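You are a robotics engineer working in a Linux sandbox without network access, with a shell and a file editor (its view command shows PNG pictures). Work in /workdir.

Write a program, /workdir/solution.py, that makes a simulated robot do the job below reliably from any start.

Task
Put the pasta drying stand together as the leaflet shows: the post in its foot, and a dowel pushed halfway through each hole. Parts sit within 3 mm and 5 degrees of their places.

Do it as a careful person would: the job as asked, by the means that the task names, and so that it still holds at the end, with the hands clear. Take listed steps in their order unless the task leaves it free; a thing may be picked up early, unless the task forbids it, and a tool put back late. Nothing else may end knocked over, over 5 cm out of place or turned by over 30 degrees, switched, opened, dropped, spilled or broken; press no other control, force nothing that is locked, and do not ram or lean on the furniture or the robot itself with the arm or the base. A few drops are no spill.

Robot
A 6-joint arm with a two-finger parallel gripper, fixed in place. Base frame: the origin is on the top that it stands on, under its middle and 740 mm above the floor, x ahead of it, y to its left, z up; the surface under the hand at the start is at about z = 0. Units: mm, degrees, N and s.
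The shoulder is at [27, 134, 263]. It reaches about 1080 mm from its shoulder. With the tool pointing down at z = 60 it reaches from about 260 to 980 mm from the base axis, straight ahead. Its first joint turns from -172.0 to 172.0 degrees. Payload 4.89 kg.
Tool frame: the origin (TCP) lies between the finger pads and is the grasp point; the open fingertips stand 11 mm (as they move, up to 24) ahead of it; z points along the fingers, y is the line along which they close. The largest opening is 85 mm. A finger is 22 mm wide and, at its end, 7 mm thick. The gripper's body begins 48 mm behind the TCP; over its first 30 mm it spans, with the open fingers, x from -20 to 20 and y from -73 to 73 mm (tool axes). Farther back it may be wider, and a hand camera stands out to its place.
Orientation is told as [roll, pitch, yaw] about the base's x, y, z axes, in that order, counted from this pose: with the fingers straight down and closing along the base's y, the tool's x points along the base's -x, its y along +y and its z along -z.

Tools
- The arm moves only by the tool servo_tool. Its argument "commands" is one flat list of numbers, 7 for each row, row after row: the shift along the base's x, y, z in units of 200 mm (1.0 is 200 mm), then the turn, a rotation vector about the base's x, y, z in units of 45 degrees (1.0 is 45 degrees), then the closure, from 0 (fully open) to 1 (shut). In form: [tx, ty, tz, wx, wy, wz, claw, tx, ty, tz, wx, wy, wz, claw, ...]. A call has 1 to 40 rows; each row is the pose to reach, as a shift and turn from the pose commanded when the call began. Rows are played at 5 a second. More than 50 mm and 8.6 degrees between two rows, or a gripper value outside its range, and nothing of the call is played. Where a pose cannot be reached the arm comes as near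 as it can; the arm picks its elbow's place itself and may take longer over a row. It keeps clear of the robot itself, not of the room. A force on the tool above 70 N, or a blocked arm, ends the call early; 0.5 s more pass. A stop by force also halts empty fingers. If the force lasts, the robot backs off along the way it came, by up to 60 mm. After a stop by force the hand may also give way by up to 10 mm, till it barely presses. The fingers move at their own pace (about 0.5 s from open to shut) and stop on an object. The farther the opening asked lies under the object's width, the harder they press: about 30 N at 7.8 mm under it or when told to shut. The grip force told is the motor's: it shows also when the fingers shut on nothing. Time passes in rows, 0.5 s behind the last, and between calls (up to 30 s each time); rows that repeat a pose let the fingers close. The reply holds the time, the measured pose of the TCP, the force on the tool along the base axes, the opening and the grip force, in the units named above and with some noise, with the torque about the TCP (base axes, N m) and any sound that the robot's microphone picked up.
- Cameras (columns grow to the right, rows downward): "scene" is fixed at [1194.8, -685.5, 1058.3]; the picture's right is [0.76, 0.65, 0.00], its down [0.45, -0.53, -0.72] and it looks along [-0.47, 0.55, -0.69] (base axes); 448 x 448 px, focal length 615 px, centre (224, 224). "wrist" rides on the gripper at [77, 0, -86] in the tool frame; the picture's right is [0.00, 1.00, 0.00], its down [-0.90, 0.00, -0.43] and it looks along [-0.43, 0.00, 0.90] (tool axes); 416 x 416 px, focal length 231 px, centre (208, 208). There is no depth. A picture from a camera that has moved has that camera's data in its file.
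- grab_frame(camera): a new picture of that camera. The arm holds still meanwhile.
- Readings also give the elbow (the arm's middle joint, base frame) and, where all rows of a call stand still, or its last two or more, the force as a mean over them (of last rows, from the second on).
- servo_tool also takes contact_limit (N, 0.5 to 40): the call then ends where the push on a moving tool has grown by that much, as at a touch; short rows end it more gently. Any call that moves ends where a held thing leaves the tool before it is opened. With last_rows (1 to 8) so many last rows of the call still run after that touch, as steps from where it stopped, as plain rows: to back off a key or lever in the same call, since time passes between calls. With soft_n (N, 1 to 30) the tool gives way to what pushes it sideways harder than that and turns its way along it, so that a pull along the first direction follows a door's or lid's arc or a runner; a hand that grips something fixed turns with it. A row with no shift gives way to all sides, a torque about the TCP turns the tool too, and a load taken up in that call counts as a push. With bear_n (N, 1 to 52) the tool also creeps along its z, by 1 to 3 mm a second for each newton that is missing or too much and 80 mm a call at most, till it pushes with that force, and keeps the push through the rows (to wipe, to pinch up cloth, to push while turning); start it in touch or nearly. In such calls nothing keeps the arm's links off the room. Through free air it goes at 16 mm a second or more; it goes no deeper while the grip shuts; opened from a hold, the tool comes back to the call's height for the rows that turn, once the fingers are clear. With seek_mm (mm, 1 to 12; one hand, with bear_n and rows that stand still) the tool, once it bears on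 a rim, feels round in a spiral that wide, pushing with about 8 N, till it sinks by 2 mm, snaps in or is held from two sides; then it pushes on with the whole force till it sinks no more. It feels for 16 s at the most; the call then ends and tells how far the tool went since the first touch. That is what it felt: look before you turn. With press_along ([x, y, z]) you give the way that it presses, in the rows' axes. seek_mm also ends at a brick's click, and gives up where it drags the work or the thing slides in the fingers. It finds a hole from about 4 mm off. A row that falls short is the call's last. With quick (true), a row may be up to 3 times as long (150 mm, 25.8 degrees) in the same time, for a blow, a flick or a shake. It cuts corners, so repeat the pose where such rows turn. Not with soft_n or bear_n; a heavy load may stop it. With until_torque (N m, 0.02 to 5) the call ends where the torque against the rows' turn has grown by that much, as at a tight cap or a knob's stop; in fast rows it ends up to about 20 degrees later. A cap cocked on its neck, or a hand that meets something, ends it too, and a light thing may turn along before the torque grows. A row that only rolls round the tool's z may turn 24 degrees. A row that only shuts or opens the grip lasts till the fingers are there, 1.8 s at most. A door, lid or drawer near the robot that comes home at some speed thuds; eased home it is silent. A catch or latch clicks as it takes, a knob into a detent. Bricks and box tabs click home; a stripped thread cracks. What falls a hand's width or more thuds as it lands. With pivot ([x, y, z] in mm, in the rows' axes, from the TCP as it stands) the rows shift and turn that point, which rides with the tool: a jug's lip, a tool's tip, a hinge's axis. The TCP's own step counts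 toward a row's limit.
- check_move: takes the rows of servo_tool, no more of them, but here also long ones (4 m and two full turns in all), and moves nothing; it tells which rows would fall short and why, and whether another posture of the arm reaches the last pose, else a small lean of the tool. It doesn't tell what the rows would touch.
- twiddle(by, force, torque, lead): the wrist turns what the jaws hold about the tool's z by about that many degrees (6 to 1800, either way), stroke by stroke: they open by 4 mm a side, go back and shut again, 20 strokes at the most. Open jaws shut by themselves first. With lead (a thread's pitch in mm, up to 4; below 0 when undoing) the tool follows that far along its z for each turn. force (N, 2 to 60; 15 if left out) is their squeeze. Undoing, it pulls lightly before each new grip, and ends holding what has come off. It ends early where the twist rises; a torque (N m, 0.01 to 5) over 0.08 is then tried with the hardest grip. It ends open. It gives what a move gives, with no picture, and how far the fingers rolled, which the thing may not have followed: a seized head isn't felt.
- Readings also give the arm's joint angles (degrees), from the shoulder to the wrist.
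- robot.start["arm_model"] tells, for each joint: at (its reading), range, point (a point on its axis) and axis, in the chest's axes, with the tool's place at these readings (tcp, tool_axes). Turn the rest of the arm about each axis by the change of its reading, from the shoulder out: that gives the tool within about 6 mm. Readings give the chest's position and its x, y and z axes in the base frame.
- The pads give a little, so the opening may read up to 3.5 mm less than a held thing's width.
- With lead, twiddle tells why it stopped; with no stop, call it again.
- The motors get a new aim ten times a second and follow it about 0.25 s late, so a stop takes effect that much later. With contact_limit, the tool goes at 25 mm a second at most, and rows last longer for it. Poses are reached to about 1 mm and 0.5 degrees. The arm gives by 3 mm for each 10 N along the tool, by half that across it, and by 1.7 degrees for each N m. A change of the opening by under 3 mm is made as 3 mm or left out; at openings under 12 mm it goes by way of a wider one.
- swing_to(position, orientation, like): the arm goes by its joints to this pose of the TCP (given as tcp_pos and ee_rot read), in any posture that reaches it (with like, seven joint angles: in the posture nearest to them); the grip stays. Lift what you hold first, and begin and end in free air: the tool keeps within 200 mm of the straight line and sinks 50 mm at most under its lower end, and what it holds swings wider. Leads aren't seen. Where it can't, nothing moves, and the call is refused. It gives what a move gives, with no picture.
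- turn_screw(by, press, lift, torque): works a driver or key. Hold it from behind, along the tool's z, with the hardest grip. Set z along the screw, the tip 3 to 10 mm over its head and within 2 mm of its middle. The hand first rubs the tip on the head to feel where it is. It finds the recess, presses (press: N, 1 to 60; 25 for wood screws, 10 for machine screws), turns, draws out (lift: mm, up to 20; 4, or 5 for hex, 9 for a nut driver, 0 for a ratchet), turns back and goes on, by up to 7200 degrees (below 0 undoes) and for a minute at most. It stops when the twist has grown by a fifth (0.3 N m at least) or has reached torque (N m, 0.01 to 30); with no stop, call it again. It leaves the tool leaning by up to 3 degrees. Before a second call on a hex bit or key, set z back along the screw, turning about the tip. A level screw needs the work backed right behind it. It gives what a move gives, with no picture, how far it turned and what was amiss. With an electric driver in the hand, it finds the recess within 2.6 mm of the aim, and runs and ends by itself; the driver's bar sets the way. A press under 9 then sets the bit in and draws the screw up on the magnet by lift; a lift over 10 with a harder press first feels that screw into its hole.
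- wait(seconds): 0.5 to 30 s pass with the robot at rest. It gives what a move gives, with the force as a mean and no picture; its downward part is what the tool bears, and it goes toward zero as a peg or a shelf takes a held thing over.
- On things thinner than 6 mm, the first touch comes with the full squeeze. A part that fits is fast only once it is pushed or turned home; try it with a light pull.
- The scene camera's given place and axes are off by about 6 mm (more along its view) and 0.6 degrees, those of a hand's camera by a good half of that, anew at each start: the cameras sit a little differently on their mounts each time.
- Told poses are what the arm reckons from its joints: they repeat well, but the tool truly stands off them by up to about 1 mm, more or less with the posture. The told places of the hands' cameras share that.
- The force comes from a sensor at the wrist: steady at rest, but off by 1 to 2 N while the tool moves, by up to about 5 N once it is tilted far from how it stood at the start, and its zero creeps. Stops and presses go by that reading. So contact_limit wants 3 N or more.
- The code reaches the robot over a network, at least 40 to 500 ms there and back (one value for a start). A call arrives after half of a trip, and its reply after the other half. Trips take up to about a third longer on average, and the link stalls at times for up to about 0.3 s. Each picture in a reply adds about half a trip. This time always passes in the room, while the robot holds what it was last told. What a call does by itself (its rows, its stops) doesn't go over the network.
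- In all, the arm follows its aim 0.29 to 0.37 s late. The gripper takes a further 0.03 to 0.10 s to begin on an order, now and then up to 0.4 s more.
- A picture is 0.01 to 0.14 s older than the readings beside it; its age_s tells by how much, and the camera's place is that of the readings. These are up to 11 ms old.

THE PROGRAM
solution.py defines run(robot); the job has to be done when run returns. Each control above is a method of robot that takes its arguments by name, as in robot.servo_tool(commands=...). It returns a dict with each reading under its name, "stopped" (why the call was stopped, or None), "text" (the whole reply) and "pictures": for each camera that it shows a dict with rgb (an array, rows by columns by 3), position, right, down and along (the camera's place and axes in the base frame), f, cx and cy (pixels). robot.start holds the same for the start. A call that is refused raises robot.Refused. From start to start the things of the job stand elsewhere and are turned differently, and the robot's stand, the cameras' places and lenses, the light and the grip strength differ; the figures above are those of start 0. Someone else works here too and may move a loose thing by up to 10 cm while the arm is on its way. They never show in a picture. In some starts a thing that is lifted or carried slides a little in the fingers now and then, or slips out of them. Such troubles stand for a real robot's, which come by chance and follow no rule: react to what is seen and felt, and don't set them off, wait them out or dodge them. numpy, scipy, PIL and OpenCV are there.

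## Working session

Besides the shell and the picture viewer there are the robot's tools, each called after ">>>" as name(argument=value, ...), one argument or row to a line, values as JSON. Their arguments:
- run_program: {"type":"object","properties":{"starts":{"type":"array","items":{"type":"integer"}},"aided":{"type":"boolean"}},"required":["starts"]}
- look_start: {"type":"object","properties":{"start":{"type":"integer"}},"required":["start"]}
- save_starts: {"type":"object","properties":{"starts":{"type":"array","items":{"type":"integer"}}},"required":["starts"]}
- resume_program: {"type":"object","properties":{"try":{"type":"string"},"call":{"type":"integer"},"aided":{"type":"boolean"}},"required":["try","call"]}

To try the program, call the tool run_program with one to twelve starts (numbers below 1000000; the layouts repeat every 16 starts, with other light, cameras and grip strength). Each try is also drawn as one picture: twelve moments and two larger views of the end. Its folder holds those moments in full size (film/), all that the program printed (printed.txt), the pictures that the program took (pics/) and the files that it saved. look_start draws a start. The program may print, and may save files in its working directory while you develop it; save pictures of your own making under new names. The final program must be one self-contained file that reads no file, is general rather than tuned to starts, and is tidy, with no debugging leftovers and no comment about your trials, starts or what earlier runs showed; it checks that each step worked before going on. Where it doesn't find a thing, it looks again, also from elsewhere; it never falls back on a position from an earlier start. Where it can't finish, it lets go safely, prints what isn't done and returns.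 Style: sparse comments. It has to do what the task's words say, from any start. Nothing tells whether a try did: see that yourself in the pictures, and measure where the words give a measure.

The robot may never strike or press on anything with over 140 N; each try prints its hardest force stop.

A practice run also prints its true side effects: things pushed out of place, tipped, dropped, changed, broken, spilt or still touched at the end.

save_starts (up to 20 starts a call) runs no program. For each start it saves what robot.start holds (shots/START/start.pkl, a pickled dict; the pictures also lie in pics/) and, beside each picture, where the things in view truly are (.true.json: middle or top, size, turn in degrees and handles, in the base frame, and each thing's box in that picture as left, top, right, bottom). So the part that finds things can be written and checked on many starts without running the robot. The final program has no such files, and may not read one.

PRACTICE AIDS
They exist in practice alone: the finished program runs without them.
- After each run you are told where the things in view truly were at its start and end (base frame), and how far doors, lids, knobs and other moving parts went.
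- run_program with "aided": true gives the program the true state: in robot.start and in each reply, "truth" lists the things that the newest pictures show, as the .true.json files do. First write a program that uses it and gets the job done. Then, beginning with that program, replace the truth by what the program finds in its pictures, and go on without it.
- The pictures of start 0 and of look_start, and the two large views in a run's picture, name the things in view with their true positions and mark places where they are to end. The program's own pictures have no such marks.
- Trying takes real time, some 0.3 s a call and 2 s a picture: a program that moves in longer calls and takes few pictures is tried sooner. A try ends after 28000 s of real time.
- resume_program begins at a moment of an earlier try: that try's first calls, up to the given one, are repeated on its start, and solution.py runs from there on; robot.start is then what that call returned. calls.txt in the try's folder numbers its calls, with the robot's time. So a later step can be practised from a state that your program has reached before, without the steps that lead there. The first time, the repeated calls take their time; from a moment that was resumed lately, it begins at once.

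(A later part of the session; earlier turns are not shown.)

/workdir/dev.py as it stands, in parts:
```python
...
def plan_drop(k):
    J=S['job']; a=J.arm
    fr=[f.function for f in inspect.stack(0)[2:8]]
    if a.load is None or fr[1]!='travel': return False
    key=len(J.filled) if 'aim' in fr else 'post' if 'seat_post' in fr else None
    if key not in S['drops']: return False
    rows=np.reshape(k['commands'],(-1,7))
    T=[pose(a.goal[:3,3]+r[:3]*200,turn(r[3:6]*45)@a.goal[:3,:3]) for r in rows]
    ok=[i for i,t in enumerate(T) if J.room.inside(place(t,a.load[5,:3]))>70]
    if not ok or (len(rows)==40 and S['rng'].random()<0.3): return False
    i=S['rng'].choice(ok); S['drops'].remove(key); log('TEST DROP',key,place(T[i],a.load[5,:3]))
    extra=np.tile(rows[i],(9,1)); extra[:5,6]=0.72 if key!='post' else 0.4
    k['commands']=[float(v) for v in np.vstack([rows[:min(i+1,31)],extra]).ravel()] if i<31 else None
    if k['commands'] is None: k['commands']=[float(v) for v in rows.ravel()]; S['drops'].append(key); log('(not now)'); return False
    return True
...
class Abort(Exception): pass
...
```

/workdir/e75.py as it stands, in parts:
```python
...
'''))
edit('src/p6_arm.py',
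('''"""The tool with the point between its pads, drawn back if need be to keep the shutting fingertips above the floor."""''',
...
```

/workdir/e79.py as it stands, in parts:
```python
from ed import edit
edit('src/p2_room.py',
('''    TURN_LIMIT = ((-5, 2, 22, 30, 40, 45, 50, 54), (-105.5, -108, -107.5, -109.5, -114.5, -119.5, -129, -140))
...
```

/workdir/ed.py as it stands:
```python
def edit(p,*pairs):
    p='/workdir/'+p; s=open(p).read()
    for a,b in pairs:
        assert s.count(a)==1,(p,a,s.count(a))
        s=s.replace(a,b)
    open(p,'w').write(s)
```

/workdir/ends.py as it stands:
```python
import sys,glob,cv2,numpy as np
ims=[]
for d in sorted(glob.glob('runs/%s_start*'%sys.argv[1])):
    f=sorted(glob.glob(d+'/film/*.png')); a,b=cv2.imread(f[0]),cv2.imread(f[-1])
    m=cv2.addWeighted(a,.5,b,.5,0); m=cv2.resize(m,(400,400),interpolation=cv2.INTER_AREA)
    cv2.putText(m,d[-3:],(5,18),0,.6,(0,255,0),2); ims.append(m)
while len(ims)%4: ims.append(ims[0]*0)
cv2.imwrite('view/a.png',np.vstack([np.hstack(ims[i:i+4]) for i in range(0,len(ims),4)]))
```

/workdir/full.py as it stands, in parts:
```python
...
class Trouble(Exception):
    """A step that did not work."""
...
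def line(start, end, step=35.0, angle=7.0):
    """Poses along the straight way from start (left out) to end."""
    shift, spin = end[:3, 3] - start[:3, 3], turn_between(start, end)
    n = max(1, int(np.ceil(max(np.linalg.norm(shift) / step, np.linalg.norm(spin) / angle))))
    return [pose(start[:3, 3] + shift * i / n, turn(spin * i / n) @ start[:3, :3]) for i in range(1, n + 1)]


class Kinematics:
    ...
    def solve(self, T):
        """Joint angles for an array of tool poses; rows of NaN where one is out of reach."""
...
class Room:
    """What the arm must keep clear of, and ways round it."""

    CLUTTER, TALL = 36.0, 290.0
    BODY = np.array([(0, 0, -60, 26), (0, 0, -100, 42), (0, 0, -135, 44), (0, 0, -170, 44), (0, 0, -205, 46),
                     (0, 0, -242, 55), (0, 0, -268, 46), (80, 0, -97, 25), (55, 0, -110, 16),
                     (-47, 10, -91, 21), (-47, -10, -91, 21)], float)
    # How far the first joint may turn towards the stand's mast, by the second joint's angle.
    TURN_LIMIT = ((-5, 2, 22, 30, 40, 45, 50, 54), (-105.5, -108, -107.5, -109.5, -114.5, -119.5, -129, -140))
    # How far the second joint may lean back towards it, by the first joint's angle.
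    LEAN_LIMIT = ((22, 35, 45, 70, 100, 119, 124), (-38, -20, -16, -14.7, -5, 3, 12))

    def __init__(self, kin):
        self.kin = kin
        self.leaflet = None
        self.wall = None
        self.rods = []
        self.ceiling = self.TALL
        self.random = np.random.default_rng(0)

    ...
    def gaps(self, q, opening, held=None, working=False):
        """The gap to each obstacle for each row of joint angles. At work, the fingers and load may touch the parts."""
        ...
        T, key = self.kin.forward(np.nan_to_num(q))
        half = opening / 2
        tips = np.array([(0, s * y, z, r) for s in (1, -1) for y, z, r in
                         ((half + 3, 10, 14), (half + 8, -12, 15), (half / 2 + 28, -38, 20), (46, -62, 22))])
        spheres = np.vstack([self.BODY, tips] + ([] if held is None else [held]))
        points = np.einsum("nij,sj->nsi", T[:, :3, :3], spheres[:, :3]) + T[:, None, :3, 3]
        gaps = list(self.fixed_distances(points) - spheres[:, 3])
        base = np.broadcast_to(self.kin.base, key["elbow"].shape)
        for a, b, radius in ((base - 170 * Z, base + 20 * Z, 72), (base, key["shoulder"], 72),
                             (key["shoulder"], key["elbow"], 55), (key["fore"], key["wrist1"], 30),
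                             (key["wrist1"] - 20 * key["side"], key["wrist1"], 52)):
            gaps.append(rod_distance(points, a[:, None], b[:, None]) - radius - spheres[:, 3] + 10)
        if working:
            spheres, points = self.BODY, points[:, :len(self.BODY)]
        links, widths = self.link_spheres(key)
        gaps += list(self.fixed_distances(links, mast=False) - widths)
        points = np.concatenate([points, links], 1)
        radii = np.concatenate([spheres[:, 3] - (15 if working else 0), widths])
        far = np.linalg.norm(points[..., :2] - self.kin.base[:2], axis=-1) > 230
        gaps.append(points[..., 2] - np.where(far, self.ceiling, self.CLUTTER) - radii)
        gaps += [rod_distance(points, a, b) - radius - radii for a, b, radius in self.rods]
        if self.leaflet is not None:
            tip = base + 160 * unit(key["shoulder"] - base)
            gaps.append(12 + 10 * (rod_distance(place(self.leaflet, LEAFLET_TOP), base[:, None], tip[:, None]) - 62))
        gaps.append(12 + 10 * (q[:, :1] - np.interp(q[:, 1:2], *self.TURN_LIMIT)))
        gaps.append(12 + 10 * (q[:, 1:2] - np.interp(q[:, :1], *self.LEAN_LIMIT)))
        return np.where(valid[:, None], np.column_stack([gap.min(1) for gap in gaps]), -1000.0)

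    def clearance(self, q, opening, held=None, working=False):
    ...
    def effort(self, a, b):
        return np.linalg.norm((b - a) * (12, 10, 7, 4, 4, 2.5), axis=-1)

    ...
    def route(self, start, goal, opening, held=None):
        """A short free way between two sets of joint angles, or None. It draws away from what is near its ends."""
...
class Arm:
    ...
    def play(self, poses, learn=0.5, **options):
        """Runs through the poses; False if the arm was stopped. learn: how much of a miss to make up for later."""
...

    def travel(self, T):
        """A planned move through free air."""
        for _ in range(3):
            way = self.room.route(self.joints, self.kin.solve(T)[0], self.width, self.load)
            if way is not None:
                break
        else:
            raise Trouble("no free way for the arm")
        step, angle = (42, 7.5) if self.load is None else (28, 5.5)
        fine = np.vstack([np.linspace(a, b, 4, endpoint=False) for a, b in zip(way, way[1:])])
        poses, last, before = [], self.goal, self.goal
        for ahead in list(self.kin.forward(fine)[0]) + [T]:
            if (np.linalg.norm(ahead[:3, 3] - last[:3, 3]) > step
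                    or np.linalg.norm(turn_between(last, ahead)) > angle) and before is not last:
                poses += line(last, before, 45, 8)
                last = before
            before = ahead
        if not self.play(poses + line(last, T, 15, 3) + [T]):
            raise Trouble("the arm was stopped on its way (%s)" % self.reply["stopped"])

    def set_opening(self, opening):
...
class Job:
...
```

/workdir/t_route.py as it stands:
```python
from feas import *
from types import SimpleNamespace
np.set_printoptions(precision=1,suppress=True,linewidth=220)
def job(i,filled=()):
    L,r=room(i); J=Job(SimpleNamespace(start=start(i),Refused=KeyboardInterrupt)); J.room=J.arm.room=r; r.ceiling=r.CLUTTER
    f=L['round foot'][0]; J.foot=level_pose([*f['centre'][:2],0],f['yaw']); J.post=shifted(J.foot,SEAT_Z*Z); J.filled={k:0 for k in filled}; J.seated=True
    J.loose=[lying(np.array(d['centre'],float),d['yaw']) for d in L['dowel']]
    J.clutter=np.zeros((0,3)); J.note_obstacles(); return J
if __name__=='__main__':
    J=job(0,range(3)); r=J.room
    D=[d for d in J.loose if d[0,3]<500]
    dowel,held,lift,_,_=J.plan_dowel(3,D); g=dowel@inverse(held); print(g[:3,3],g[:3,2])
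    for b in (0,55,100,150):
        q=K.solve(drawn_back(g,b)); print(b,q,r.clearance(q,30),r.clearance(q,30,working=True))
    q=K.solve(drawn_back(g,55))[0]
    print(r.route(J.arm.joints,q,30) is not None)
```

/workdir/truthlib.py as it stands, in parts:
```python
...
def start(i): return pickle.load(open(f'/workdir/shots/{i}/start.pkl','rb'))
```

```bash
cd /workdir && cat > e80.py <<'E'
from ed import edit
edit('src/p2_room.py',
('''    TURN_LIMIT = ((-5, 2, 22, 30, 40, 45, 50, 54), (-105.5, -108, -107.5, -109.5, -114.5, -119.5, -129, -140))
''','''    TURN_LIMIT = ((-30, -12, -4, 2, 22, 30, 40, 45, 50, 54), (-90, -96, -105, -107, -107, -109, -114, -119, -129, -140))
'''),
('''        self.rods = []
''','''        self.rods = []
        self.shunned = []
'''),
('''(base, key["shoulder"], 72),''','''(base, key["shoulder"], 88),'''),
('''        gaps.append(12 + 10 * (q[:, 1:2] - np.interp(q[:, :1], *self.LEAN_LIMIT)))
''','''        gaps.append(12 + 10 * (q[:, 1:2] - np.interp(q[:, :1], *self.LEAN_LIMIT)))
        gaps += [self.effort(q, spot)[:, None] - 100 for spot in self.shunned]
'''))
edit('src/p6_arm.py',
('''    def travel(self, T):
        """A planned move through free air."""
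        for _ in range(3):
            way = self.room.route(self.joints, self.kin.solve(T)[0], self.width, self.load)
            if way is not None:
                break
        else:
            raise Trouble("no free way for the arm")
        step, angle''','''    def travel(self, T):
        """A planned move through free air. A posture that the arm will not take is shunned from then on."""
        room = self.room
        for _ in range(4):
            way = room.route(self.joints, self.kin.solve(T)[0], self.width, self.load)
            if way is None:
                continue
            if self.follow(way, T):
                return
            if self.reply["stopped"]:
                raise Trouble("the arm was stopped on its way (%s)" % self.reply["stopped"])
            room.shunned.append(way[np.argmin(room.effort(way, self.joints)):][:4][-1])
        raise Trouble("no free way for the arm")

    def follow(self, way, T):
        """Runs along a way of joint angles that ends at tool pose T."""
        step, angle'''),
('''        if not self.play(poses + line(last, T, 15, 3) + [T]):
            raise Trouble("the arm was stopped on its way (%s)" % self.reply["stopped"])
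''','''        return self.play(poses + line(last, T, 15, 3) + [T])
'''))
E
PYTHONPATH=. python e80.py && ./build.sh && awk 'length>120' full.py; cat sim2.py | head -60; grep -n "fr\[1\]" dev.py
```

```text
import sys,time,itertools
from feas import *
from t_route import job
import full as F
from scipy.spatial.transform import Rotation
np.set_printoptions(precision=0,suppress=True,linewidth=220)
class V:
    def __init__(s,a): s.tool=a.tool
    def hide(s,*a): pass
    log=None
    def without(s,*a): return s
    def sample(s,*a): return 0,False
    def pixels(s,*a): return 0
    def without(s,*a): return s
    def set_mount(s,*a,**k): pass
    def shows(s,*a): return True
def play(self,poses,learn=.5,**o):
    poses=list(poses); q=self.kin.solve(poses); S['rows']+=len(poses)
    if np.isnan(q).any(): print('   NAN in play',[f.function for f in __import__('inspect').stack(0)[1:4]]); q=q[~np.isnan(q).any(1)]
    if len(q)==0: return False
    if self.load is not None and sys._getframe(1).f_code.co_name=='travel':
        p=np.array([place(T,self.load[5,:3]) for T in poses]); ins=place(inverse(self.room.wall),p)[:,1]+TABLE_DEPTH
        fd=self.room.fixed_distances(p*(1,1,0)+30*Z)[:3].min(0)
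        S['carry'].append(np.column_stack([ins,np.linalg.norm((p-J.foot[:3,3])[:,:2],axis=1),fd,p[:,2]]))
    T=poses[-1]; self.goal=T
    self.reply=dict(self.reply,**{'tcp_pos':T[:3,3],'ee_rot':Rotation.from_matrix(T[:3,:3]@DOWN).as_euler('xyz',degrees=True),'joint angles':np.insert(q[-1],2,0),'grip_width':max(self.opening,9.6),'stopped':None,'ft_force':[0,0,0]})
    return True
S=dict(rows=0)
Arm.play=play; Arm.look=lambda s:V(s)
F.fit=lambda m,v,T,*a,**k:(T,1.0); F.shows_hole=lambda *a:True; F.find_ends=lambda *a:(0,1.0)
for i in map(int,sys.argv[1:]):
    J=job(i); t=time.time(); S['rows']=0; S['carry']=[]; J.arm.room.random=np.random.default_rng(int(time.time()))
    if i in(10,14):
        r=np.linalg.norm((place(J.room.leaflet,LEAFLET_TOP)-K.base)[:,:2],axis=1).min(); J.room.leaflet=shifted(J.room.leaflet,{10:16,14:68}[i]*J.room.leaflet[:3,1])
    ALL=list(J.loose); F.find_dowels=lambda v,m,h:[T for T in ALL if np.linalg.norm(T[:3,3]-m)<150 and not any(np.linalg.norm((T-U)[:3,3])<9 for U in used)]
    F.spot_dowels=lambda *a:[T for T in ALL if not any(np.linalg.norm((T-U)[:3,3])<9 for U in used)]
    used=[]; out=[]; td=Job.take_dowel
    def take(k):
        r=td(J,k); S['last']=(J.arm.goal,*r); used.append(J.way_back[0][0]@r[0]); return r
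    J.take_dowel=take
    for k in range(len(ALL)):
        ok=J.persist('d%d'%k,J.fill_hole,k,tries=3)
        if ok: out.append('%s/%d'%(S['last'][2],S['last'][3]))
        else: out.append('FAIL')
    c=np.vstack(S['carry'])
    print('L',i,*out,'carry rows',len(c),'edge<30 %.2f'%np.mean(c[:,0]<30),'end %d'%sum(x[-1,0]<30 for x in S['carry']),'stand %.2f'%np.mean(c[:,1]<140),'fixed %.2f'%np.mean(c[:,2]<30),'z %.0f'%c[:,3].mean(),'%.0fs'%(time.time()-t),flush=True)
13:    if a.load is None or fr[1]!='travel': return False
```

```bash
cd /workdir && sed -i "s/fr\[1\]!='travel'/fr[1]!='follow'/; s/inspect.stack(0)\[2:8\]/inspect.stack(0)[2:9]/" dev.py && sed -i "s/co_name=='travel'/co_name=='follow'/" sim2.py sim3.py sim4.py; (timeout 560 python sim2.py 0 1 2 3 4 5 6 7 > s2a.txt 2>&1 &) ; timeout 560 python sim2.py 8 9 10 11 12 13 14 15 > s2b.txt 2>&1; sleep 5; cat s2a.txt s2b.txt | cut -c1-230
```

```text
L 0 (180, -12)/130 (180, 24)/130 (180, 0)/90 (180, 0)/90 (180, 0)/130 (180, 0)/130 carry rows 259 edge<30 0.00 end 0 stand 0.00 fixed 0.00 z 180 13s
L 1 (0, 0)/35 (0, 0)/35 (0, 0)/35 (180, 0)/130 (180, 0)/130 (180, 0)/130 carry rows 261 edge<30 0.00 end 0 stand 0.03 fixed 0.00 z 238 14s
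L 2 (180, 0)/35 (0, 0)/35 (0, 0)/35 (0, 0)/35 (0, 0)/90 (0, 0)/130 carry rows 299 edge<30 0.16 end 0 stand 0.02 fixed 0.00 z 221 14s
L 3 (0, 0)/130 (0, 0)/130 (0, 0)/130 (0, 0)/130 (0, 0)/130 (180, 24)/130 carry rows 223 edge<30 0.00 end 0 stand 0.00 fixed 0.00 z 197 12s
L 4 (180, 0)/35 (180, 0)/90 (180, 0)/35 (180, 0)/35 (180, 0)/130 (180, 0)/130 carry rows 315 edge<30 0.04 end 1 stand 0.03 fixed 0.00 z 210 10s
L 5 (0, 0)/90 (180, 0)/130 (0, 0)/130 (0, -12)/90 (180, 0)/90 (180, 0)/90 carry rows 267 edge<30 0.27 end 3 stand 0.12 fixed 0.00 z 241 38s
L 8 (180, 0)/35 (180, 0)/90 (180, 0)/130 (180, 0)/35 (180, 0)/35 (180, -12)/130 carry rows 252 edge<30 0.07 end 0 stand 0.02 fixed 0.00 z 246 13s
L 9 (180, 0)/35 (0, 0)/130 (0, 0)/35 (0, 0)/35 (0, 0)/130 (0, 0)/130 carry rows 428 edge<30 0.16 end 2 stand 0.09 fixed 0.00 z 275 13s
L 10 (180, 0)/130 (180, 0)/130 (180, -12)/130 (180, 0)/130 (0, 0)/130 (0, 0)/130 carry rows 294 edge<30 0.00 end 0 stand 0.00 fixed 0.00 z 193 11s
L 11 (0, 0)/35 (0, 0)/35 (0, 0)/90 (0, 0)/130 (0, 0)/130 (0, -12)/130 carry rows 223 edge<30 0.11 end 0 stand 0.00 fixed 0.00 z 198 11s
L 12 (180, -12)/130 (0, 0)/90 (0, 0)/90 (0, 0)/130 (0, 0)/130 (0, 12)/90 carry rows 222 edge<30 0.26 end 0 stand 0.08 fixed 0.00 z 233 17s
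L 13 (0, -12)/130 (180, 0)/130 (180, 0)/130 (180, 0)/130 (0, 0)/130 (180, 12)/130 carry rows 227 edge<30 0.26 end 0 stand 0.03 fixed 0.00 z 216 13s
L 14 (0, 0)/90 (180, 0)/90 (180, 0)/90 (180, 0)/130 (180, 0)/130 (180, -24)/130 carry rows 232 edge<30 0.25 end 0 stand 0.13 fixed 0.04 z 292 37s
L 15 (0, 0)/90 (0, 0)/90 (0, 0)/90 (180, -12)/130 (0, 0)/130 (180, 0)/130 carry rows 228 edge<30 0.21 end 0 stand 0.13 fixed 0.00 z 233 20s
```

```bash
cd /workdir && python ends.py 040; cat runs/040_start175/printed.txt; grep -c . runs/040_start175/calls.txt
```

```text
post: no way to bring the post to the foot
post: the tenon did not go into the socket
dowel 3: the arm was stopped on its way (stopped in row 6: the held thing left the tool; the commanded pose is now the measured one)
The stand is assembled.
528
```

View /workdir/view/a.png

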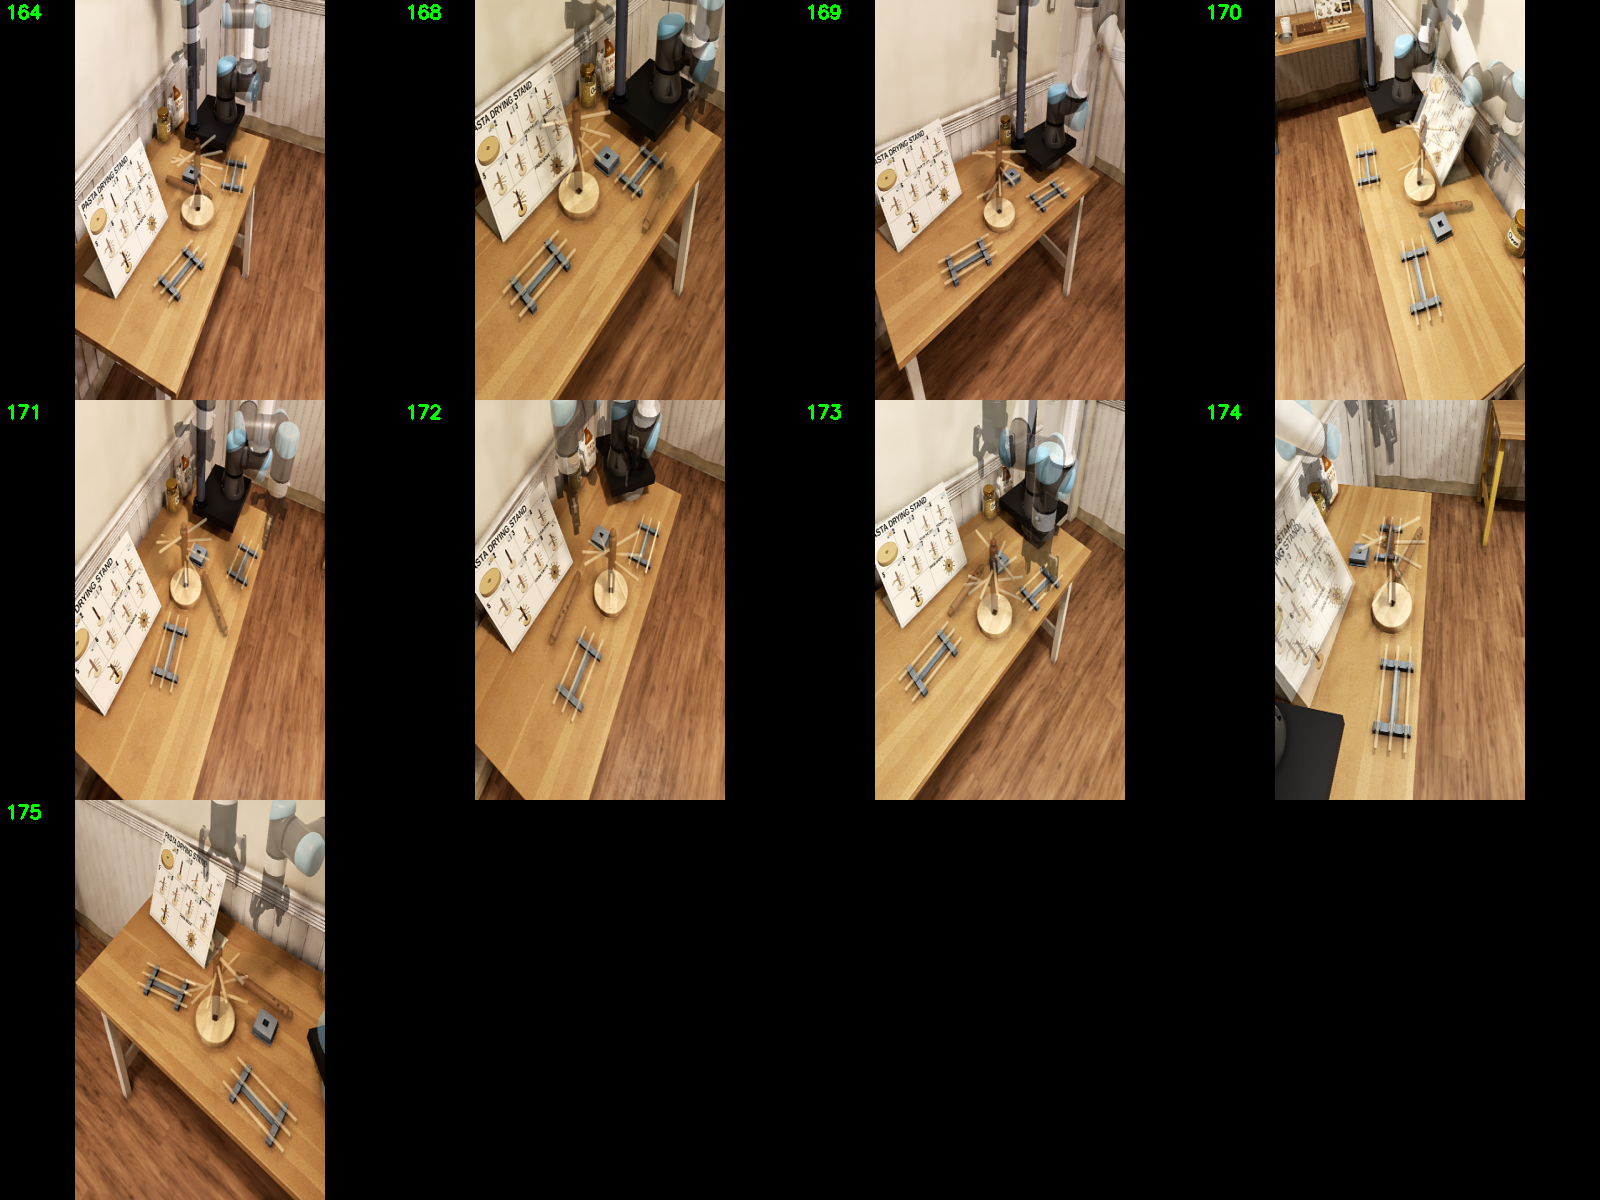

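```bash
cd /workdir && cat s2a.txt | tail -2 | cut -c1-200; ls runs/040_start175/pics | grep png | sed -n 1,45p | tr '\n' ' '; cat mont.py | head -30; sed -n 30,140p runs/040_start175/calls.txt | awk '{printf "%s:%s:%s ", $1,$2,substr($4,1,1)}'
```

```text
L 4 (180, 0)/35 (180, 0)/90 (180, 0)/35 (180, 0)/35 (180, 0)/130 (180, 0)/130 carry rows 315 edge<30 0.04 end 1 stand 0.03 fixed 0.00 z 210 10s
L 5 (0, 0)/90 (180, 0)/130 (0, 0)/130 (0, -12)/90 (180, 0)/90 (180, 0)/90 carry rows 267 edge<30 0.27 end 3 stand 0.12 fixed 0.00 z 241 38s
000_scene.png 000_wrist.png 001_scene.png 005_wrist.png 007_wrist.png 011_wrist.png 014_wrist.png 016_wrist.png 019_wrist.png 022_wrist.png 024_wrist.png 027_wrist.png 029_wrist.png 032_wrist.png 034_wrist.png 037_wrist.png 039_wrist.png 043_wrist.png 047_wrist.png 056_wrist.png 059_wrist.png 087_wrist.png 114_wrist.png 122_wrist.png 124_wrist.png 128_wrist.png 136_wrist.png 139_wrist.png 165_wrist.png 190_wrist.png 192_wrist.png 216_wrist.png 246_wrist.png 249_wrist.png 253_wrist.png 259_wrist.png 262_wrist.png 270_wrist.png 272_wrist.png 276_wrist.png 278_wrist.png 282_wrist.png 289_wrist.png 311_wrist.png 314_wrist.png import sys,cv2,numpy as np
# mont.py out scale cols files...
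out,sc,cols=sys.argv[1],float(sys.argv[2]),int(sys.argv[3])
ims=[]
for f in sys.argv[4:]:
    im=cv2.imread(f); im=cv2.resize(im,None,fx=sc,fy=sc,interpolation=cv2.INTER_CUBIC if sc>1 else cv2.INTER_AREA)
    cv2.putText(im,f.split('/')[-1][:-4],(4,14),0,0.45,(255,0,0),1); ims.append(im)
h=max(i.shape[0] for i in ims); w=max(i.shape[1] for i in ims)
ims=[cv2.copyMakeBorder(i,0,h-i.shape[0],0,w-i.shape[1],0) for i in ims]
while len(ims)%cols: ims.append(np.zeros_like(ims[0]))
cv2.imwrite(out,np.vstack([np.hstack(ims[k:k+cols]) for k in range(0,len(ims),cols)]))
30:64.8:s 31:65.0:g 32:70.3:s 33:74.6:s 34:74.8:g 35:79.3:s 36:82.8:s 37:83.0:g 38:84.8:s 39:87.5:s 40:89.2:s 41:91.9:s 42:98.3:s 43:98.5:g 44:105.2:s 45:105.5:g 46:107.1:s 47:110.1:s 48:111.5:s 49:113.2:s 50:115.2:s 51:117.7:s 52:120.6:s 53:123.8:s 54:127.5:s 55:129.9:s 56:146.9:s 57:148.4:s 58:150.1:s 59:152.1:s 60:154.6:s 61:157.4:s 62:160.7:s 63:164.5:s 64:166.9:s 65:168.6:s 66:169.9:s 67:170.2:g 68:171.8:s 69:174.6:s 70:176.1:s 71:177.7:s 72:179.9:s 73:182.4:s 74:185.2:s 75:188.4:s 76:192.0:s 77:194.6:s 78:211.6:s 79:213.0:s 80:214.7:s 81:216.7:s 82:219.2:s 83:222.1:s 84:225.4:s 85:229.1:s 86:231.6:s 87:233.2:s 88:238.1:s 89:238.3:g 90:243.5:s 91:248.2:s 92:249.9:s 93:251.9:s 94:253.5:s 95:255.7:s 96:255.9:g 97:261.1:s 98:261.4:g 99:268.1:s 100:272.7:s 101:273.0:g 102:274.8:s 103:277.4:s 104:279.1:s 105:281.8:s 106:291.1:s 107:292.4:s 108:292.6:g 109:300.7:s 110:303.1:s 111:303.4:g 112:305.0:s 113:308.0:s 114:309.5:s 115:311.1:s 116:313.2:s 117:315.6:s 118:318.5:s 119:321.8:s 120:325.4:s 121:327.9:s 122:344.9:s 123:346.4:s 124:348.0:s 125:350.1:s 126:352.5:s 127:355.3:s 128:358.6:s 129:362.2:s 130:364.7:s 131:366.3:s 132:367.6:s 133:367.8:g 134:369.5:s 135:372.4:s 136:373.8:s 137:375.5:s 138:377.6:s 139:380.0:s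 140:382.9:s 
```

```bash
cd /workdir && P=runs/040_start175/pics; python mont.py view/a.png 0.9 4 $P/043_wrist.png $P/047_wrist.png $P/056_wrist.png $P/059_wrist.png $P/087_wrist.png $P/114_wrist.png $P/122_wrist.png $P/128_wrist.png $P/136_wrist.png $P/139_wrist.png $P/165_wrist.png $P/190_wrist.png
```

```text
(no output)
```

View /workdir/view/a.png

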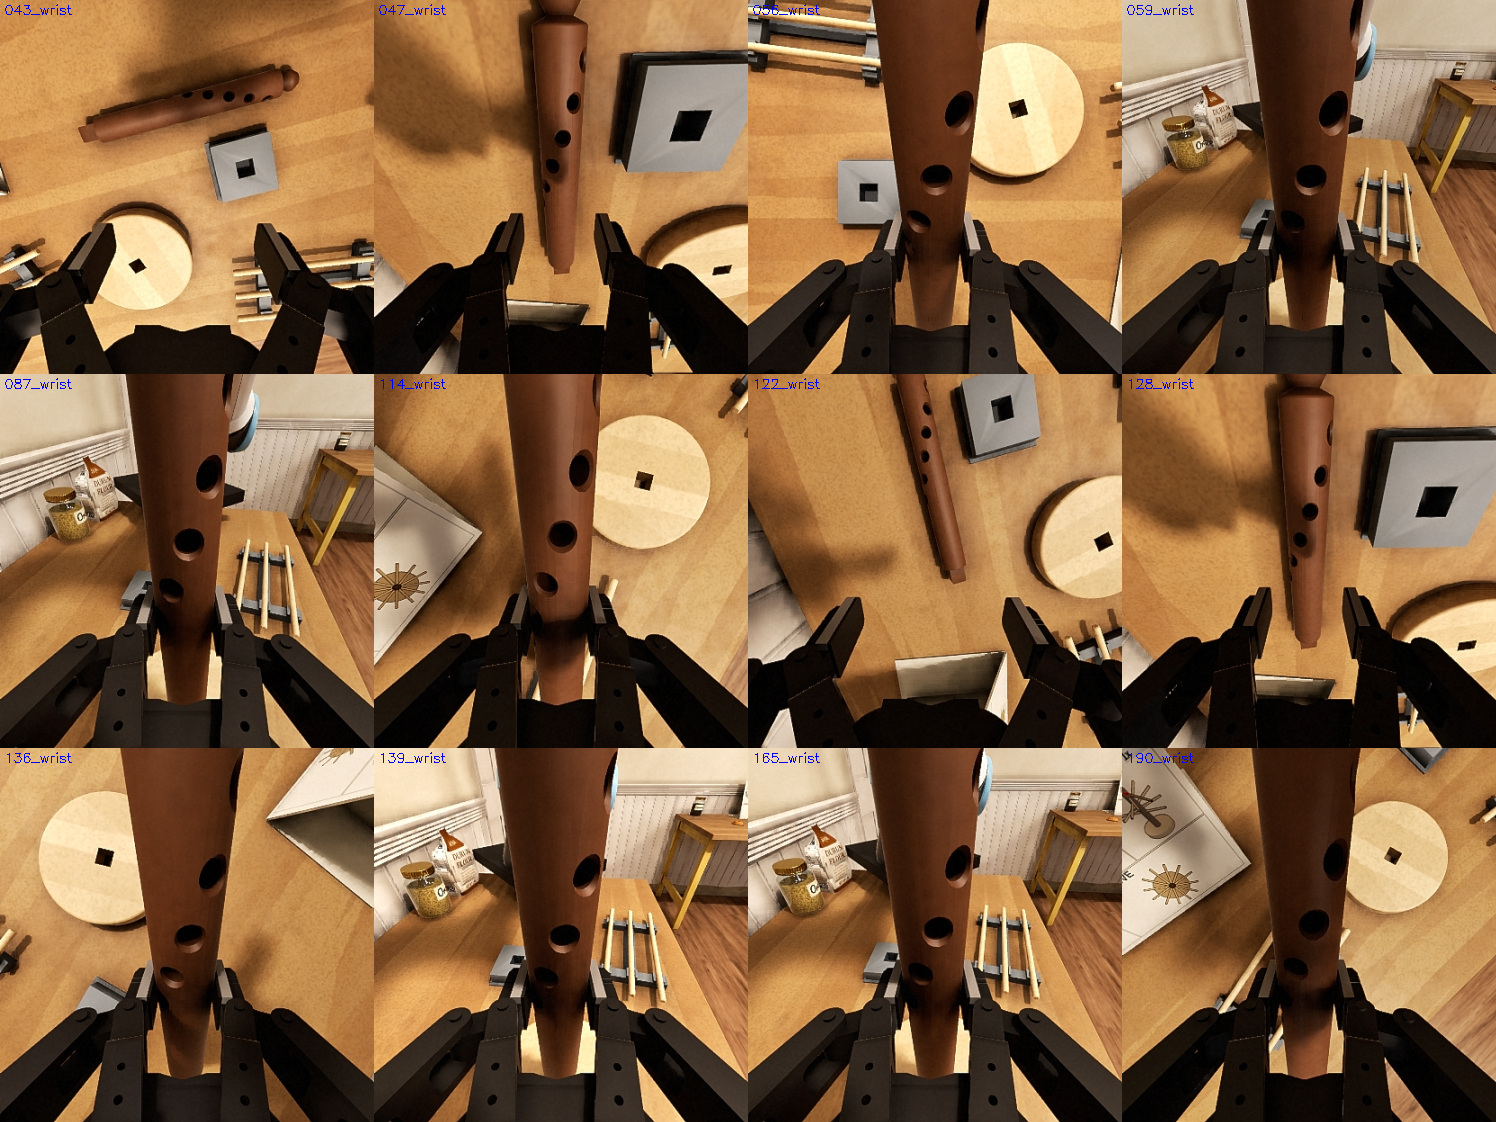

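```bash
cd /workdir && cat s2a.txt | tail -2 | cut -c1-200; cat > solution.py <<'E'
import sys; sys.path.insert(0,'/workdir')
import dev
def run(robot):
    def stop(self,k): raise dev.Abort()
    dev.F.Job.fill_hole=stop
    dev.run(robot)
E
cp solution.py stub_post.py
```

```text
L 4 (180, 0)/35 (180, 0)/90 (180, 0)/35 (180, 0)/35 (180, 0)/130 (180, 0)/130 carry rows 315 edge<30 0.04 end 1 stand 0.03 fixed 0.00 z 210 10s
L 5 (0, 0)/90 (180, 0)/130 (0, 0)/130 (0, -12)/90 (180, 0)/90 (180, 0)/90 carry rows 267 edge<30 0.27 end 3 stand 0.12 fixed 0.00 z 241 38s
```

>>> run_program(
  starts=[175],
  aided=true,
)

```text
start 175: the program ran to its end; ended at 171 s after 70 calls; force stops 0; side effects: none; picture: runs/044_start175/film.png
truly, at the start (base frame, mm): round foot middle [317.0, 460.0, 14.0], turned -29.0 degrees; drilled post middle [367.0, 223.0, 17.0], turned -46.0 degrees; dowel middle [456.0, 678.0, 21.0], turned -123.0 degrees; dowel middle [495.0, 652.0, 21.0], turned -123.0 degrees; dowel middle [533.0, 627.0, 21.0], turned -123.0 degrees; dowel middle [19.0, 394.0, 21.0], turned -142.0 degrees; dowel middle [48.0, 357.0, 21.0], turned -142.0 degrees; dowel middle [75.0, 321.0, 21.0], turned -142.0 degrees; post block middle [258.0, 251.0, 13.0], turned -135.0 degrees; orzo jar middle [329.0, -88.0, 63.0], turned -125.0 degrees; dowel rest middle [48.0, 357.0, 11.0], turned -142.0 degrees
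truly, at the end (base frame, mm): round foot middle [317.0, 460.0, 14.0], turned -29.0 degrees; drilled post middle [317.0, 460.0, 148.0], turned 62.0 degrees; dowel middle [456.0, 678.0, 21.0], turned -123.0 degrees; dowel middle [495.0, 652.0, 21.0], turned -123.0 degrees; dowel middle [533.0, 627.0, 21.0], turned -123.0 degrees; dowel middle [19.0, 394.0, 21.0], turned -142.0 degrees; dowel middle [48.0, 357.0, 21.0], turned -142.0 degrees; dowel middle [75.0, 321.0, 21.0], turned -142.0 degrees; dowel rest middle [495.0, 652.0, 11.0], turned -123.0 degrees
post: the arm was stopped on its way (stopped in row 5: the held thing left the tool; the commanded pose is now the measured one)
ABORTED
real time 192 s, cpu 27 s
```

```bash
cd /workdir && cut -c1-200 runs/044_start175/out.txt | head -90
```

```text
> survey [] #0 0s
  > find_layout [] #0 0s
    > rise [] #1 1s
    find_leaflet [4, 6] none 
    > look_round [] #6 12s
    find_leaflet [4, 6, 9, 11, 13, 15] [708.6 587.2   0.1] 
    find_post [4, 6, 9, 11, 13, 15] [365.6 222.4  17.1]ERR [-1.4 -0.6  0.1] yaw 0.85
  > make_room [] #15 38s
  > calibrate [] #15 38s
    = {}
> seat_post [] #31 72s
  > take_post [] #31 72s
    > locate_post [] #31 72s
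      find_post [34] [366.5 222.7  17. ]ERR [-0.5 -0.3 -0. ] yaw 0.88
    > plan_post [] #34 80s
      = [-1.2 -8.1  1.7] z [ 0.1  1.  -0.2] [ 0.1  0.1 -1. ] aside False
    fit POST [37] share 0.79 moved [ 0.2  0.5 -0. ] [-1.6 -0.  -0. ] ERR [-0.2 -0.8 -0. ] yaw 133.8/-136.2 true -46.0 tilt 90.0 true 90
    fit POST [34, 37] share 0.84 moved [ 0.2  0.3 -0.2] [ 0.1 -0.1 -0.3] ERR [-0.2 -0.5 -0.3] yaw 133.9/-136.1 true -46.0 tilt 89.9 true 90
    > take [34.0] #37 88s
      #38 [359.7 215.9  59.1] F [0.3 0.4 0. ] w 45.9 T [-0.05, -0.05, -0.02]
      #39 [365.5 221.3  24.9] F [0.3 0.1 0.2] w 45.9 T [-0.06, 0.02, -0.01]
      #40 [365.4 221.2  25.1] F [-0.5  0.1  1.5] w 33.6 T [-0.01, 0.0, -0.01]
      #41 [360.9 216.4  99.3] F [-0.1  0.1 -1.6] w 33.6 T [0.01, -0.03, -0.02]
  #42 STOP stopped in row 5: the held thing left the tool; the commanded pose is now the measured one ['tcp_pos: [356.6, 246.4, 168.1]', 'ft_force: [0.0, 0.2, 0.2]', 'grip_width: 0.0', 'joint angles: 
  !! the arm was stopped on its way (stopped in row 5: the held thing left the tool; the commanded pose is now the measured one)
> let_go [] #42 101s
  > note_spill [] #42 101s
  > release [14.0] #42 101s
> seat_post [] #44 104s
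  > take_post [] #44 104s
    > locate_post [] #44 104s
      find_post [47] [350.5 254.3  17. ]ERR [0.5 1.3 0. ] yaw -4 0.51
      > look_across [] #47 109s
      fit BARE_POST [47, 49] share 0.78 moved [ -1.1   2.2 -16. ] [ 0.  -0.6  0. ] ERR [ 0.4  1.1 -0. ] yaw -46.5/43.4 true -47.0 tilt 89.4 true 90
      fit BARE_POST [47, 49] share 0.76 moved [-4.1  1.1 -8.3] [ 0.  -3.9 -0.5] ERR [0.4 1.1 0. ] yaw -46.5/43.4 true -47.0 tilt 89.4 true 90
      fit BARE_POST [47, 49] share 0.50 moved [ 5.8  0.6 -6.1] [-0.  -4.1 -1. ] ERR [ 3.  -0.5 19.6] yaw -46.3/41.7 true -47.0 tilt 81.5 true 90
      fit BARE_POST [47, 49] share 0.76 moved [ 3.1  1.1 -8.1] [0.  2.7 0.5] ERR [0.6 1.3 0. ] yaw -46.5/43.4 true -47.0 tilt 89.4 true 90
      fit BARE_POST [47, 49] share 0.84 moved [-0.3 -0.1 -0. ] [ 0.  -0.6  0. ] ERR [ 0.3  1.1 -0. ] yaw -46.5/43.4 true -47.0 tilt 89.4 true 90
      fit BARE_POST [47, 49] share 0.51 moved [ 2.4  1.1 -7.8] [-0.  1.  0.] ERR [-2.1 -3.2 10.4] yaw -46.2/42.3 true -47.0 tilt 83.4 true 90
      fit BARE_POST [47, 49] share 0.47 moved [ -2.7   2.  -14.4] [ 0.  -9.6 -1.5] ERR [ 1.3 -0.3 12.3] yaw -46.3/42.5 true -47.0 tilt 84.9 true 90
      fit BARE_POST [47, 49] share 0.76 moved [ -7.3   2.7 -19.3] [ 0.  -8.3 -1.1] ERR [0.6 1.3 0. ] yaw -46.5/43.4 true -47.0 tilt 89.5 true 90
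      fit BARE_POST [47, 49] share 0.33 moved [-3.7  0.1  4. ] [ 0.   2.7 -1.1] ERR [ 4.2 -2.3 39.8] yaw -48.4/42.2 true -47.0 tilt 92.7 true 90
      fit BARE_POST [47, 49] share 0.93 moved [  2.1  -2.2 -16.2] [-0.   0.1  0.1] ERR [-0.3  0.5 -0.1] yaw -46.5/-136.6 true -47.0 tilt 90.1 true 90
      fit POST [47, 49] share 0.34 moved [  1.1   2.3 -15.8] [-0.  -0.4 -0. ] ERR [-14.5 -12.8   0.2] yaw -46.8/43.3 true -47.0 tilt 89.6 true 90
      fit POST [47, 49] share 0.29 moved [-1.   1.2 -8. ] [-0.  -3.5 -0.5] ERR [-14.3 -12.6   0.3] yaw -46.7/43.3 true -47.0 tilt 89.8 true 90
      fit POST [47, 49] share 0.34 moved [  3.4   1.1 -10.5] [ 0.  -6.1 -1.5] ERR [-15.6 -17.4  15.3] yaw -52.0/41.2 true -47.0 tilt 79.5 true 90
      fit POST [47, 49] share 0.36 moved [ 2.7  1.2 -8. ] [-0.   2.9  0.4] ERR [-16.7 -14.9   0.1] yaw -46.8/43.3 true -47.0 tilt 89.7 true 90
      fit POST [47, 49] share 0.31 moved [3.5 0.  0.3] [-0.  -0.2 -0. ] ERR [-14.5 -12.8   0.3] yaw -46.8/43.3 true -47.0 tilt 89.8 true 90
      fit POST [47, 49] share 0.34 moved [  3.7   1.9 -13. ] [0.  1.4 0.1] ERR [-18.  -17.1   5.2] yaw -49.5/42.3 true -47.0 tilt 83.9 true 90
      fit POST [47, 49] share 0.35 moved [ 2.2  0.9 -6.9] [ 0.  -6.1 -0.9] ERR [ -9.1 -11.7  19.8] yaw -47.4/43.1 true -47.0 tilt 88.4 true 90
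      fit POST [47, 49] share 0.29 moved [  8.    2.8 -19. ] [-0.  -7.8 -1.1] ERR [-4.6 -3.5  0.4] yaw -46.6/43.4 true -47.0 tilt 90.0 true 90
      fit POST [47, 49] share 0.34 moved [ 11.2   2.2 -17.6] [  0.  -10.2  -2. ] ERR [ -7.7 -10.6  18.7] yaw -51.7/41.3 true -47.0 tilt 79.8 true 90
      fit POST [47, 49] share 0.44 moved [ -0.6   2.3 -16. ] [-0.  -0.5  0. ] ERR [ 0.7  1.5 -0. ] yaw -46.5/43.4 true -47.0 tilt 89.5 true 90
      fit POST [47, 49] share 0.44 moved [-3.5  1.1 -8.3] [-0.  -3.8 -0.5] ERR [ 0.9  1.6 -0. ] yaw -46.5/43.4 true -47.0 tilt 89.5 true 90
      fit POST [47, 49] share 0.41 moved [ 4.3  0.5 -6.6] [ 0.  -4.5 -1.1] ERR [ 1.9 -1.6 19.1] yaw -46.3/41.6 true -47.0 tilt 81.1 true 90
      fit POST [47, 49] share 0.46 moved [ 3.3  1.1 -8.2] [-0.   2.8  0.5] ERR [ 0.7  1.5 -0. ] yaw -46.5/43.4 true -47.0 tilt 89.5 true 90
      fit POST [47, 49] share 0.46 moved [ 0.3 -0.  -0.1] [-0.  -0.5  0. ] ERR [ 0.8  1.5 -0.1] yaw -46.5/43.4 true -47.0 tilt 89.5 true 90
      fit POST [47, 49] share 0.42 moved [ 3.   1.2 -8.4] [0.  1.5 0.1] ERR [-1.6 -2.6  9.8] yaw -46.3/42.3 true -47.0 tilt 83.9 true 90
      fit POST [47, 49] share 0.31 moved [  0.7   1.9 -13.8] [ 0.  -4.1 -0.6] ERR [ 5.7  3.7 12.6] yaw -46.7/43.4 true -47.0 tilt 90.3 true 90
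      fit POST [47, 49] share 0.44 moved [ -7.    2.7 -19.3] [-0.  -8.2 -1.1] ERR [ 0.8  1.6 -0. ] yaw -46.5/43.4 true -47.0 tilt 89.5 true 90
      fit POST [47, 49] share 0.31 moved [  0.2   1.4 -11.4] [-0.  -6.7 -2.3] ERR [ 1.7 -2.7 24.6] yaw -47.4/41.0 true -47.0 tilt 83.3 true 90
      fit POST [47, 49] share 0.36 moved [-10.1   2.3 -15.6] [-0.   0.2 -0. ] ERR [10.5 10.7  0.4] yaw -46.8/43.3 true -47.0 tilt 90.2 true 90
      fit POST [47, 49] share 0.37 moved [-7.6  1.2 -7.8] [-0.  -3.1 -0.6] ERR [14.9 14.9  0.3] yaw -46.9/43.3 true -47.0 tilt 90.2 true 90
      fit POST [47, 49] share 0.34 moved [ 3.6 -0.1 -7.8] [ 0.  -3.7 -1.8] ERR [17.7 12.7 17.8] yaw -41.6/40.9 true -47.0 tilt 81.9 true 90
      fit POST [47, 49] share 0.35 moved [-6.8  1.2 -7.8] [-0.   3.4  0.4] ERR [10.4 10.6  0.4] yaw -46.8/43.3 true -47.0 tilt 90.1 true 90
      fit POST [47, 49] share 0.28 moved [-8.2 -0.   0.3] [ 0.  -0.1 -0.1] ERR [12.  12.1  0.3] yaw -46.6/43.3 true -47.0 tilt 89.9 true 90
      fit POST [47, 49] share 0.38 moved [-5.2 -0.2 -1.5] [-0.  -1.6 -0.7] ERR [ 8.9  5.6 16.2] yaw -39.9/41.5 true -47.0 tilt 80.7 true 90
      fit POST [47, 49] share 0.30 moved [-1.5  0.7 -5.4] [ 0.  -4.6 -0.8] ERR [20.6 16.1 20.8] yaw -46.7/43.2 true -47.0 tilt 89.8 true 90
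      fit POST [47, 49] share 0.38 moved [-10.    2.7 -18.6] [-0.  -7.6 -1.2] ERR [15.1 15.1  0.4] yaw -46.8/43.3 true -47.0 tilt 90.1 true 90
      fit POST [47, 49] share 0.32 moved [  1.8   0.9 -11.5] [ 0.  -5.7 -2.3] ERR [18.9 13.  24.3] yaw -43.7/41.1 true -47.0 tilt 84.3 true 90
      fit POST [47, 49] share 0.42 moved [  1.7  -2.2 -15.6] [-0.  -0.  -0.1] ERR [15.9 15.8  0.4] yaw -46.7/-136.7 true -47.0 tilt 90.0 true 90
      fit POST [47, 49] share 0.44 moved [-1.8 -1.1 -7.9] [-0.  -3.3  0.3] ERR [16.1 15.9  0.4] yaw -46.7/-136.7 true -47.0 tilt 90.0 true 90
      fit POST [47, 49] share 0.40 moved [-0.1 -0.7 -5.6] [-0.   6.3 -1. ] ERR [20.6 16.  20.7] yaw -48.3/-136.9 true -47.0 tilt 91.9 true 90
      fit POST [47, 49] share 0.42 moved [ 5.3 -1.1 -7.9] [-0.   3.2 -0.6] ERR [15.9 15.7  0.4] yaw -46.6/-136.7 true -47.0 tilt 89.9 true 90
      fit POST [47, 49] share 0.42 moved [2.  0.1 0.4] [-0.  -0.1 -0.1] ERR [15.9 15.7  0.4] yaw -46.6/-136.7 true -47.0 tilt 89.9 true 90
      fit POST [47, 49] share 0.56 moved [  6.2  -2.7 -18.7] [-0.   7.6 -1.2] ERR [17.3 17.   0.3] yaw -46.7/-136.6 true -47.0 tilt 90.0 true 90
      fit POST [47, 49] share 0.33 moved [ 3.  -1.3 -8.5] [ 0.   2.7 -3. ] ERR [11.7  8.8 17.2] yaw -55.1/-140.2 true -47.0 tilt 97.1 true 90
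      fit POST [47, 49] share 0.32 moved [ 0.5 -0.  -1. ] [ 0.  -0.5 -2.5] ERR [11.7  8.9 17.1] yaw -55.2/-140.2 true -47.0 tilt 97.2 true 90
      fit POST [47, 49] share 0.30 moved [2.1 1.1 2.8] [-0.  -4.4 -1.6] ERR [21.5 12.5 38.7] yaw -45.1/-138.2 true -47.0 tilt 85.6 true 90
      fit POST [47, 49] share 0.79 moved [  1.4  -2.3 -15.7] [-0.  -0.1 -0. ] ERR [-0.3  0.4  0.3] yaw -46.4/-136.6 true -47.0 tilt 89.9 true 90
      fit POST [47, 49] share 0.78 moved [-2.6 -1.2 -7.9] [-0.  -3.4  0.4] ERR [-0.3  0.4  0.2] yaw -46.4/-136.6 true -47.0 tilt 89.9 true 90
      fit POST [47, 49] share 0.74 moved [  5.   -3.8 -26. ] [-0.   4.3 -0.7] ERR [-0.4  0.4  0.4] yaw -46.3/-136.6 true -47.0 tilt 89.8 true 90
      fit POST [47, 49] share 0.78 moved [ 4.3 -1.2 -8. ] [-0.   3.2 -0.5] ERR [-0.3  0.4  0.3] yaw -46.4/-136.6 true -47.0 tilt 89.9 true 90
      fit POST [47, 49] share 0.78 moved [0.3 0.  0.2] [-0.  -0.1 -0. ] ERR [-0.3  0.4  0.2] yaw -46.4/-136.6 true -47.0 tilt 89.9 true 90
      fit POST [47, 49] share 0.79 moved [  7.9  -2.7 -18.9] [-0.   7.6 -1.1] ERR [-0.4  0.4  0.3] yaw -46.2/-136.6 true -47.0 tilt 89.8 true 90
      fit POST [47, 49] share 0.51 moved [ -6.1  -1.7 -12.6] [-0.   3.  -0.9] ERR [ 2.3  0.2 13.2] yaw -63.4/-138.0 true -47.0 tilt 97.4 true 90
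      fit POST [47, 49] share 0.54 moved [ 3.  -1.4 -8.3] [ 0.  -1.1 -0.1] ERR [-6.8 -7.4  9.9] yaw -61.4/-137.7 true -47.0 tilt 96.5 true 90
      fit POST [47, 49] share 0.29 moved [ 4.4 -0.1  5.2] [-0.  -4.6 -0.8] ERR [ 4.  -2.5 40.9] yaw -37.7/-137.4 true -47.0 tilt 85.4 true 90
      fit POST [47, 49] share 0.63 moved [  1.6  -2.4 -15.6] [-0.   0.4 -0.1] ERR [-17.  -15.3   0.4] yaw 137.7/-136.7 true -47.0 tilt 90.4 true 90
      fit POST [47, 49] share 0.63 moved [-3.1 -1.2 -7.8] [-0.  -2.9  0.3] ERR [-17.  -15.3   0.4] yaw 138.1/-136.7 true -47.0 tilt 90.4 true 90
```

```bash
cd /workdir && tail -22 runs/044_start175/out.txt | cut -c1-190; cat > solution.py <<'E'
def run(robot):
    print([l for l in robot.start['text'].split('\n')][:9])
    r=robot.grab_frame(camera='scene')
    for t in r['truth']:
        if t['name'] in('drilled post','round foot'): print(t)
E
```

```text
    > take [34.0] #52 131s
      #53 [375.5 278.   58. ] F [ 0.3  0.6 -0.2] w 46.5 T [-0.06, -0.1, -0.04]
      #54 [386.  287.9  26.8] F [-0.3  0.3 -0.1] w 46.5 T [-0.04, -0.14, -0.06]
      #55 [386.4 287.8  26.7] F [-0.3  0.4  0.5] w 33.3 T [0.0, -0.14, -0.05]
      #56 [375.6 278.   98.1] F [-0.   0.3 -1.8] w 33.3 T [0.0, -0.1, -0.04]
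  > look_at_held_post [] #58 150s
    fit HELD_POST [58] share 0.67 moved [0.9 0.4 0.7] [-0.3  0.  -0.7] ERR [-0.  -0.4  2.5] yaw -56.7/164.5 true -57.0 tilt 39.7 true 40
  fit DISC [58] share 1.00 moved [ 0.5 -0.1 -0. ] [-0. -0.  0.] ERR [ 0.5 -0.  -0.2] yaw -28.2/106.3 true -29.0 tilt 0.0 true 0
  fit FOOT [58] share 0.97 moved [-0. -0. -0.] [-0.  -0.  -0.1] ERR [ 0.4 -0.  -0.2] yaw -28.2/114.6 true -29.0 tilt 0.0 true 0
  > look_at_held_post [] #60 162s
    fit HELD_POST [60] share 0.66 moved [0.3 0.3 0.8] [-0.2  0.3 -0.1] ERR [-0.4  2.9  3. ] yaw 61.8/92.3 true 62.0 tilt 0.2 true 0
  > lower_post [] #60 162s
    #61 [315.8 467.8 139.8] F [ 0.  -0.1 -0.4] w 33.3 T [0.24, 0.13, 0.05]
    #62 STOP stopped in row 19: the force on the tool changed by as much as was asked; the commanded pose now lies on the row's line, as far along as the tool got ['tcp_pos: [316.2, 468.3, 9
    = True
  > release [52] #62 170s
  > check_stand [] #64 174s
    fit DISC [67] share 0.96 moved [-0.4 -0.5 -0. ] [-0. -0.  0.] ERR [-0.5  0.1 -0.2] yaw -28.2/94.9 true -29.0 tilt 0.0 true 0
    fit DISC [70] share 0.98 moved [ 0.6 -0.4 -0. ] [ 0. -0. -0.] ERR [ 0.4 -0.3 -0.2] yaw -28.2/105.8 true -29.0 tilt 0.0 true 0
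    fit DISC [67, 70] share 0.98 moved [ 0.1 -0.4  0.1] [ 0. -0. -0.] ERR [-0.  -0.1 -0.1] yaw -28.2/120.0 true -29.0 tilt 0.0 true 0
    fit SEATED_POST [67, 70] share 0.86 moved [ 0.2 -0.2  0.4] [-0.   0.   0.3] ERR [ 0.2 -0.2 -0.1] yaw 62.1/55.3 true 62.0 tilt 0.0 true 0
> fill_hole [0] #70 192s
```

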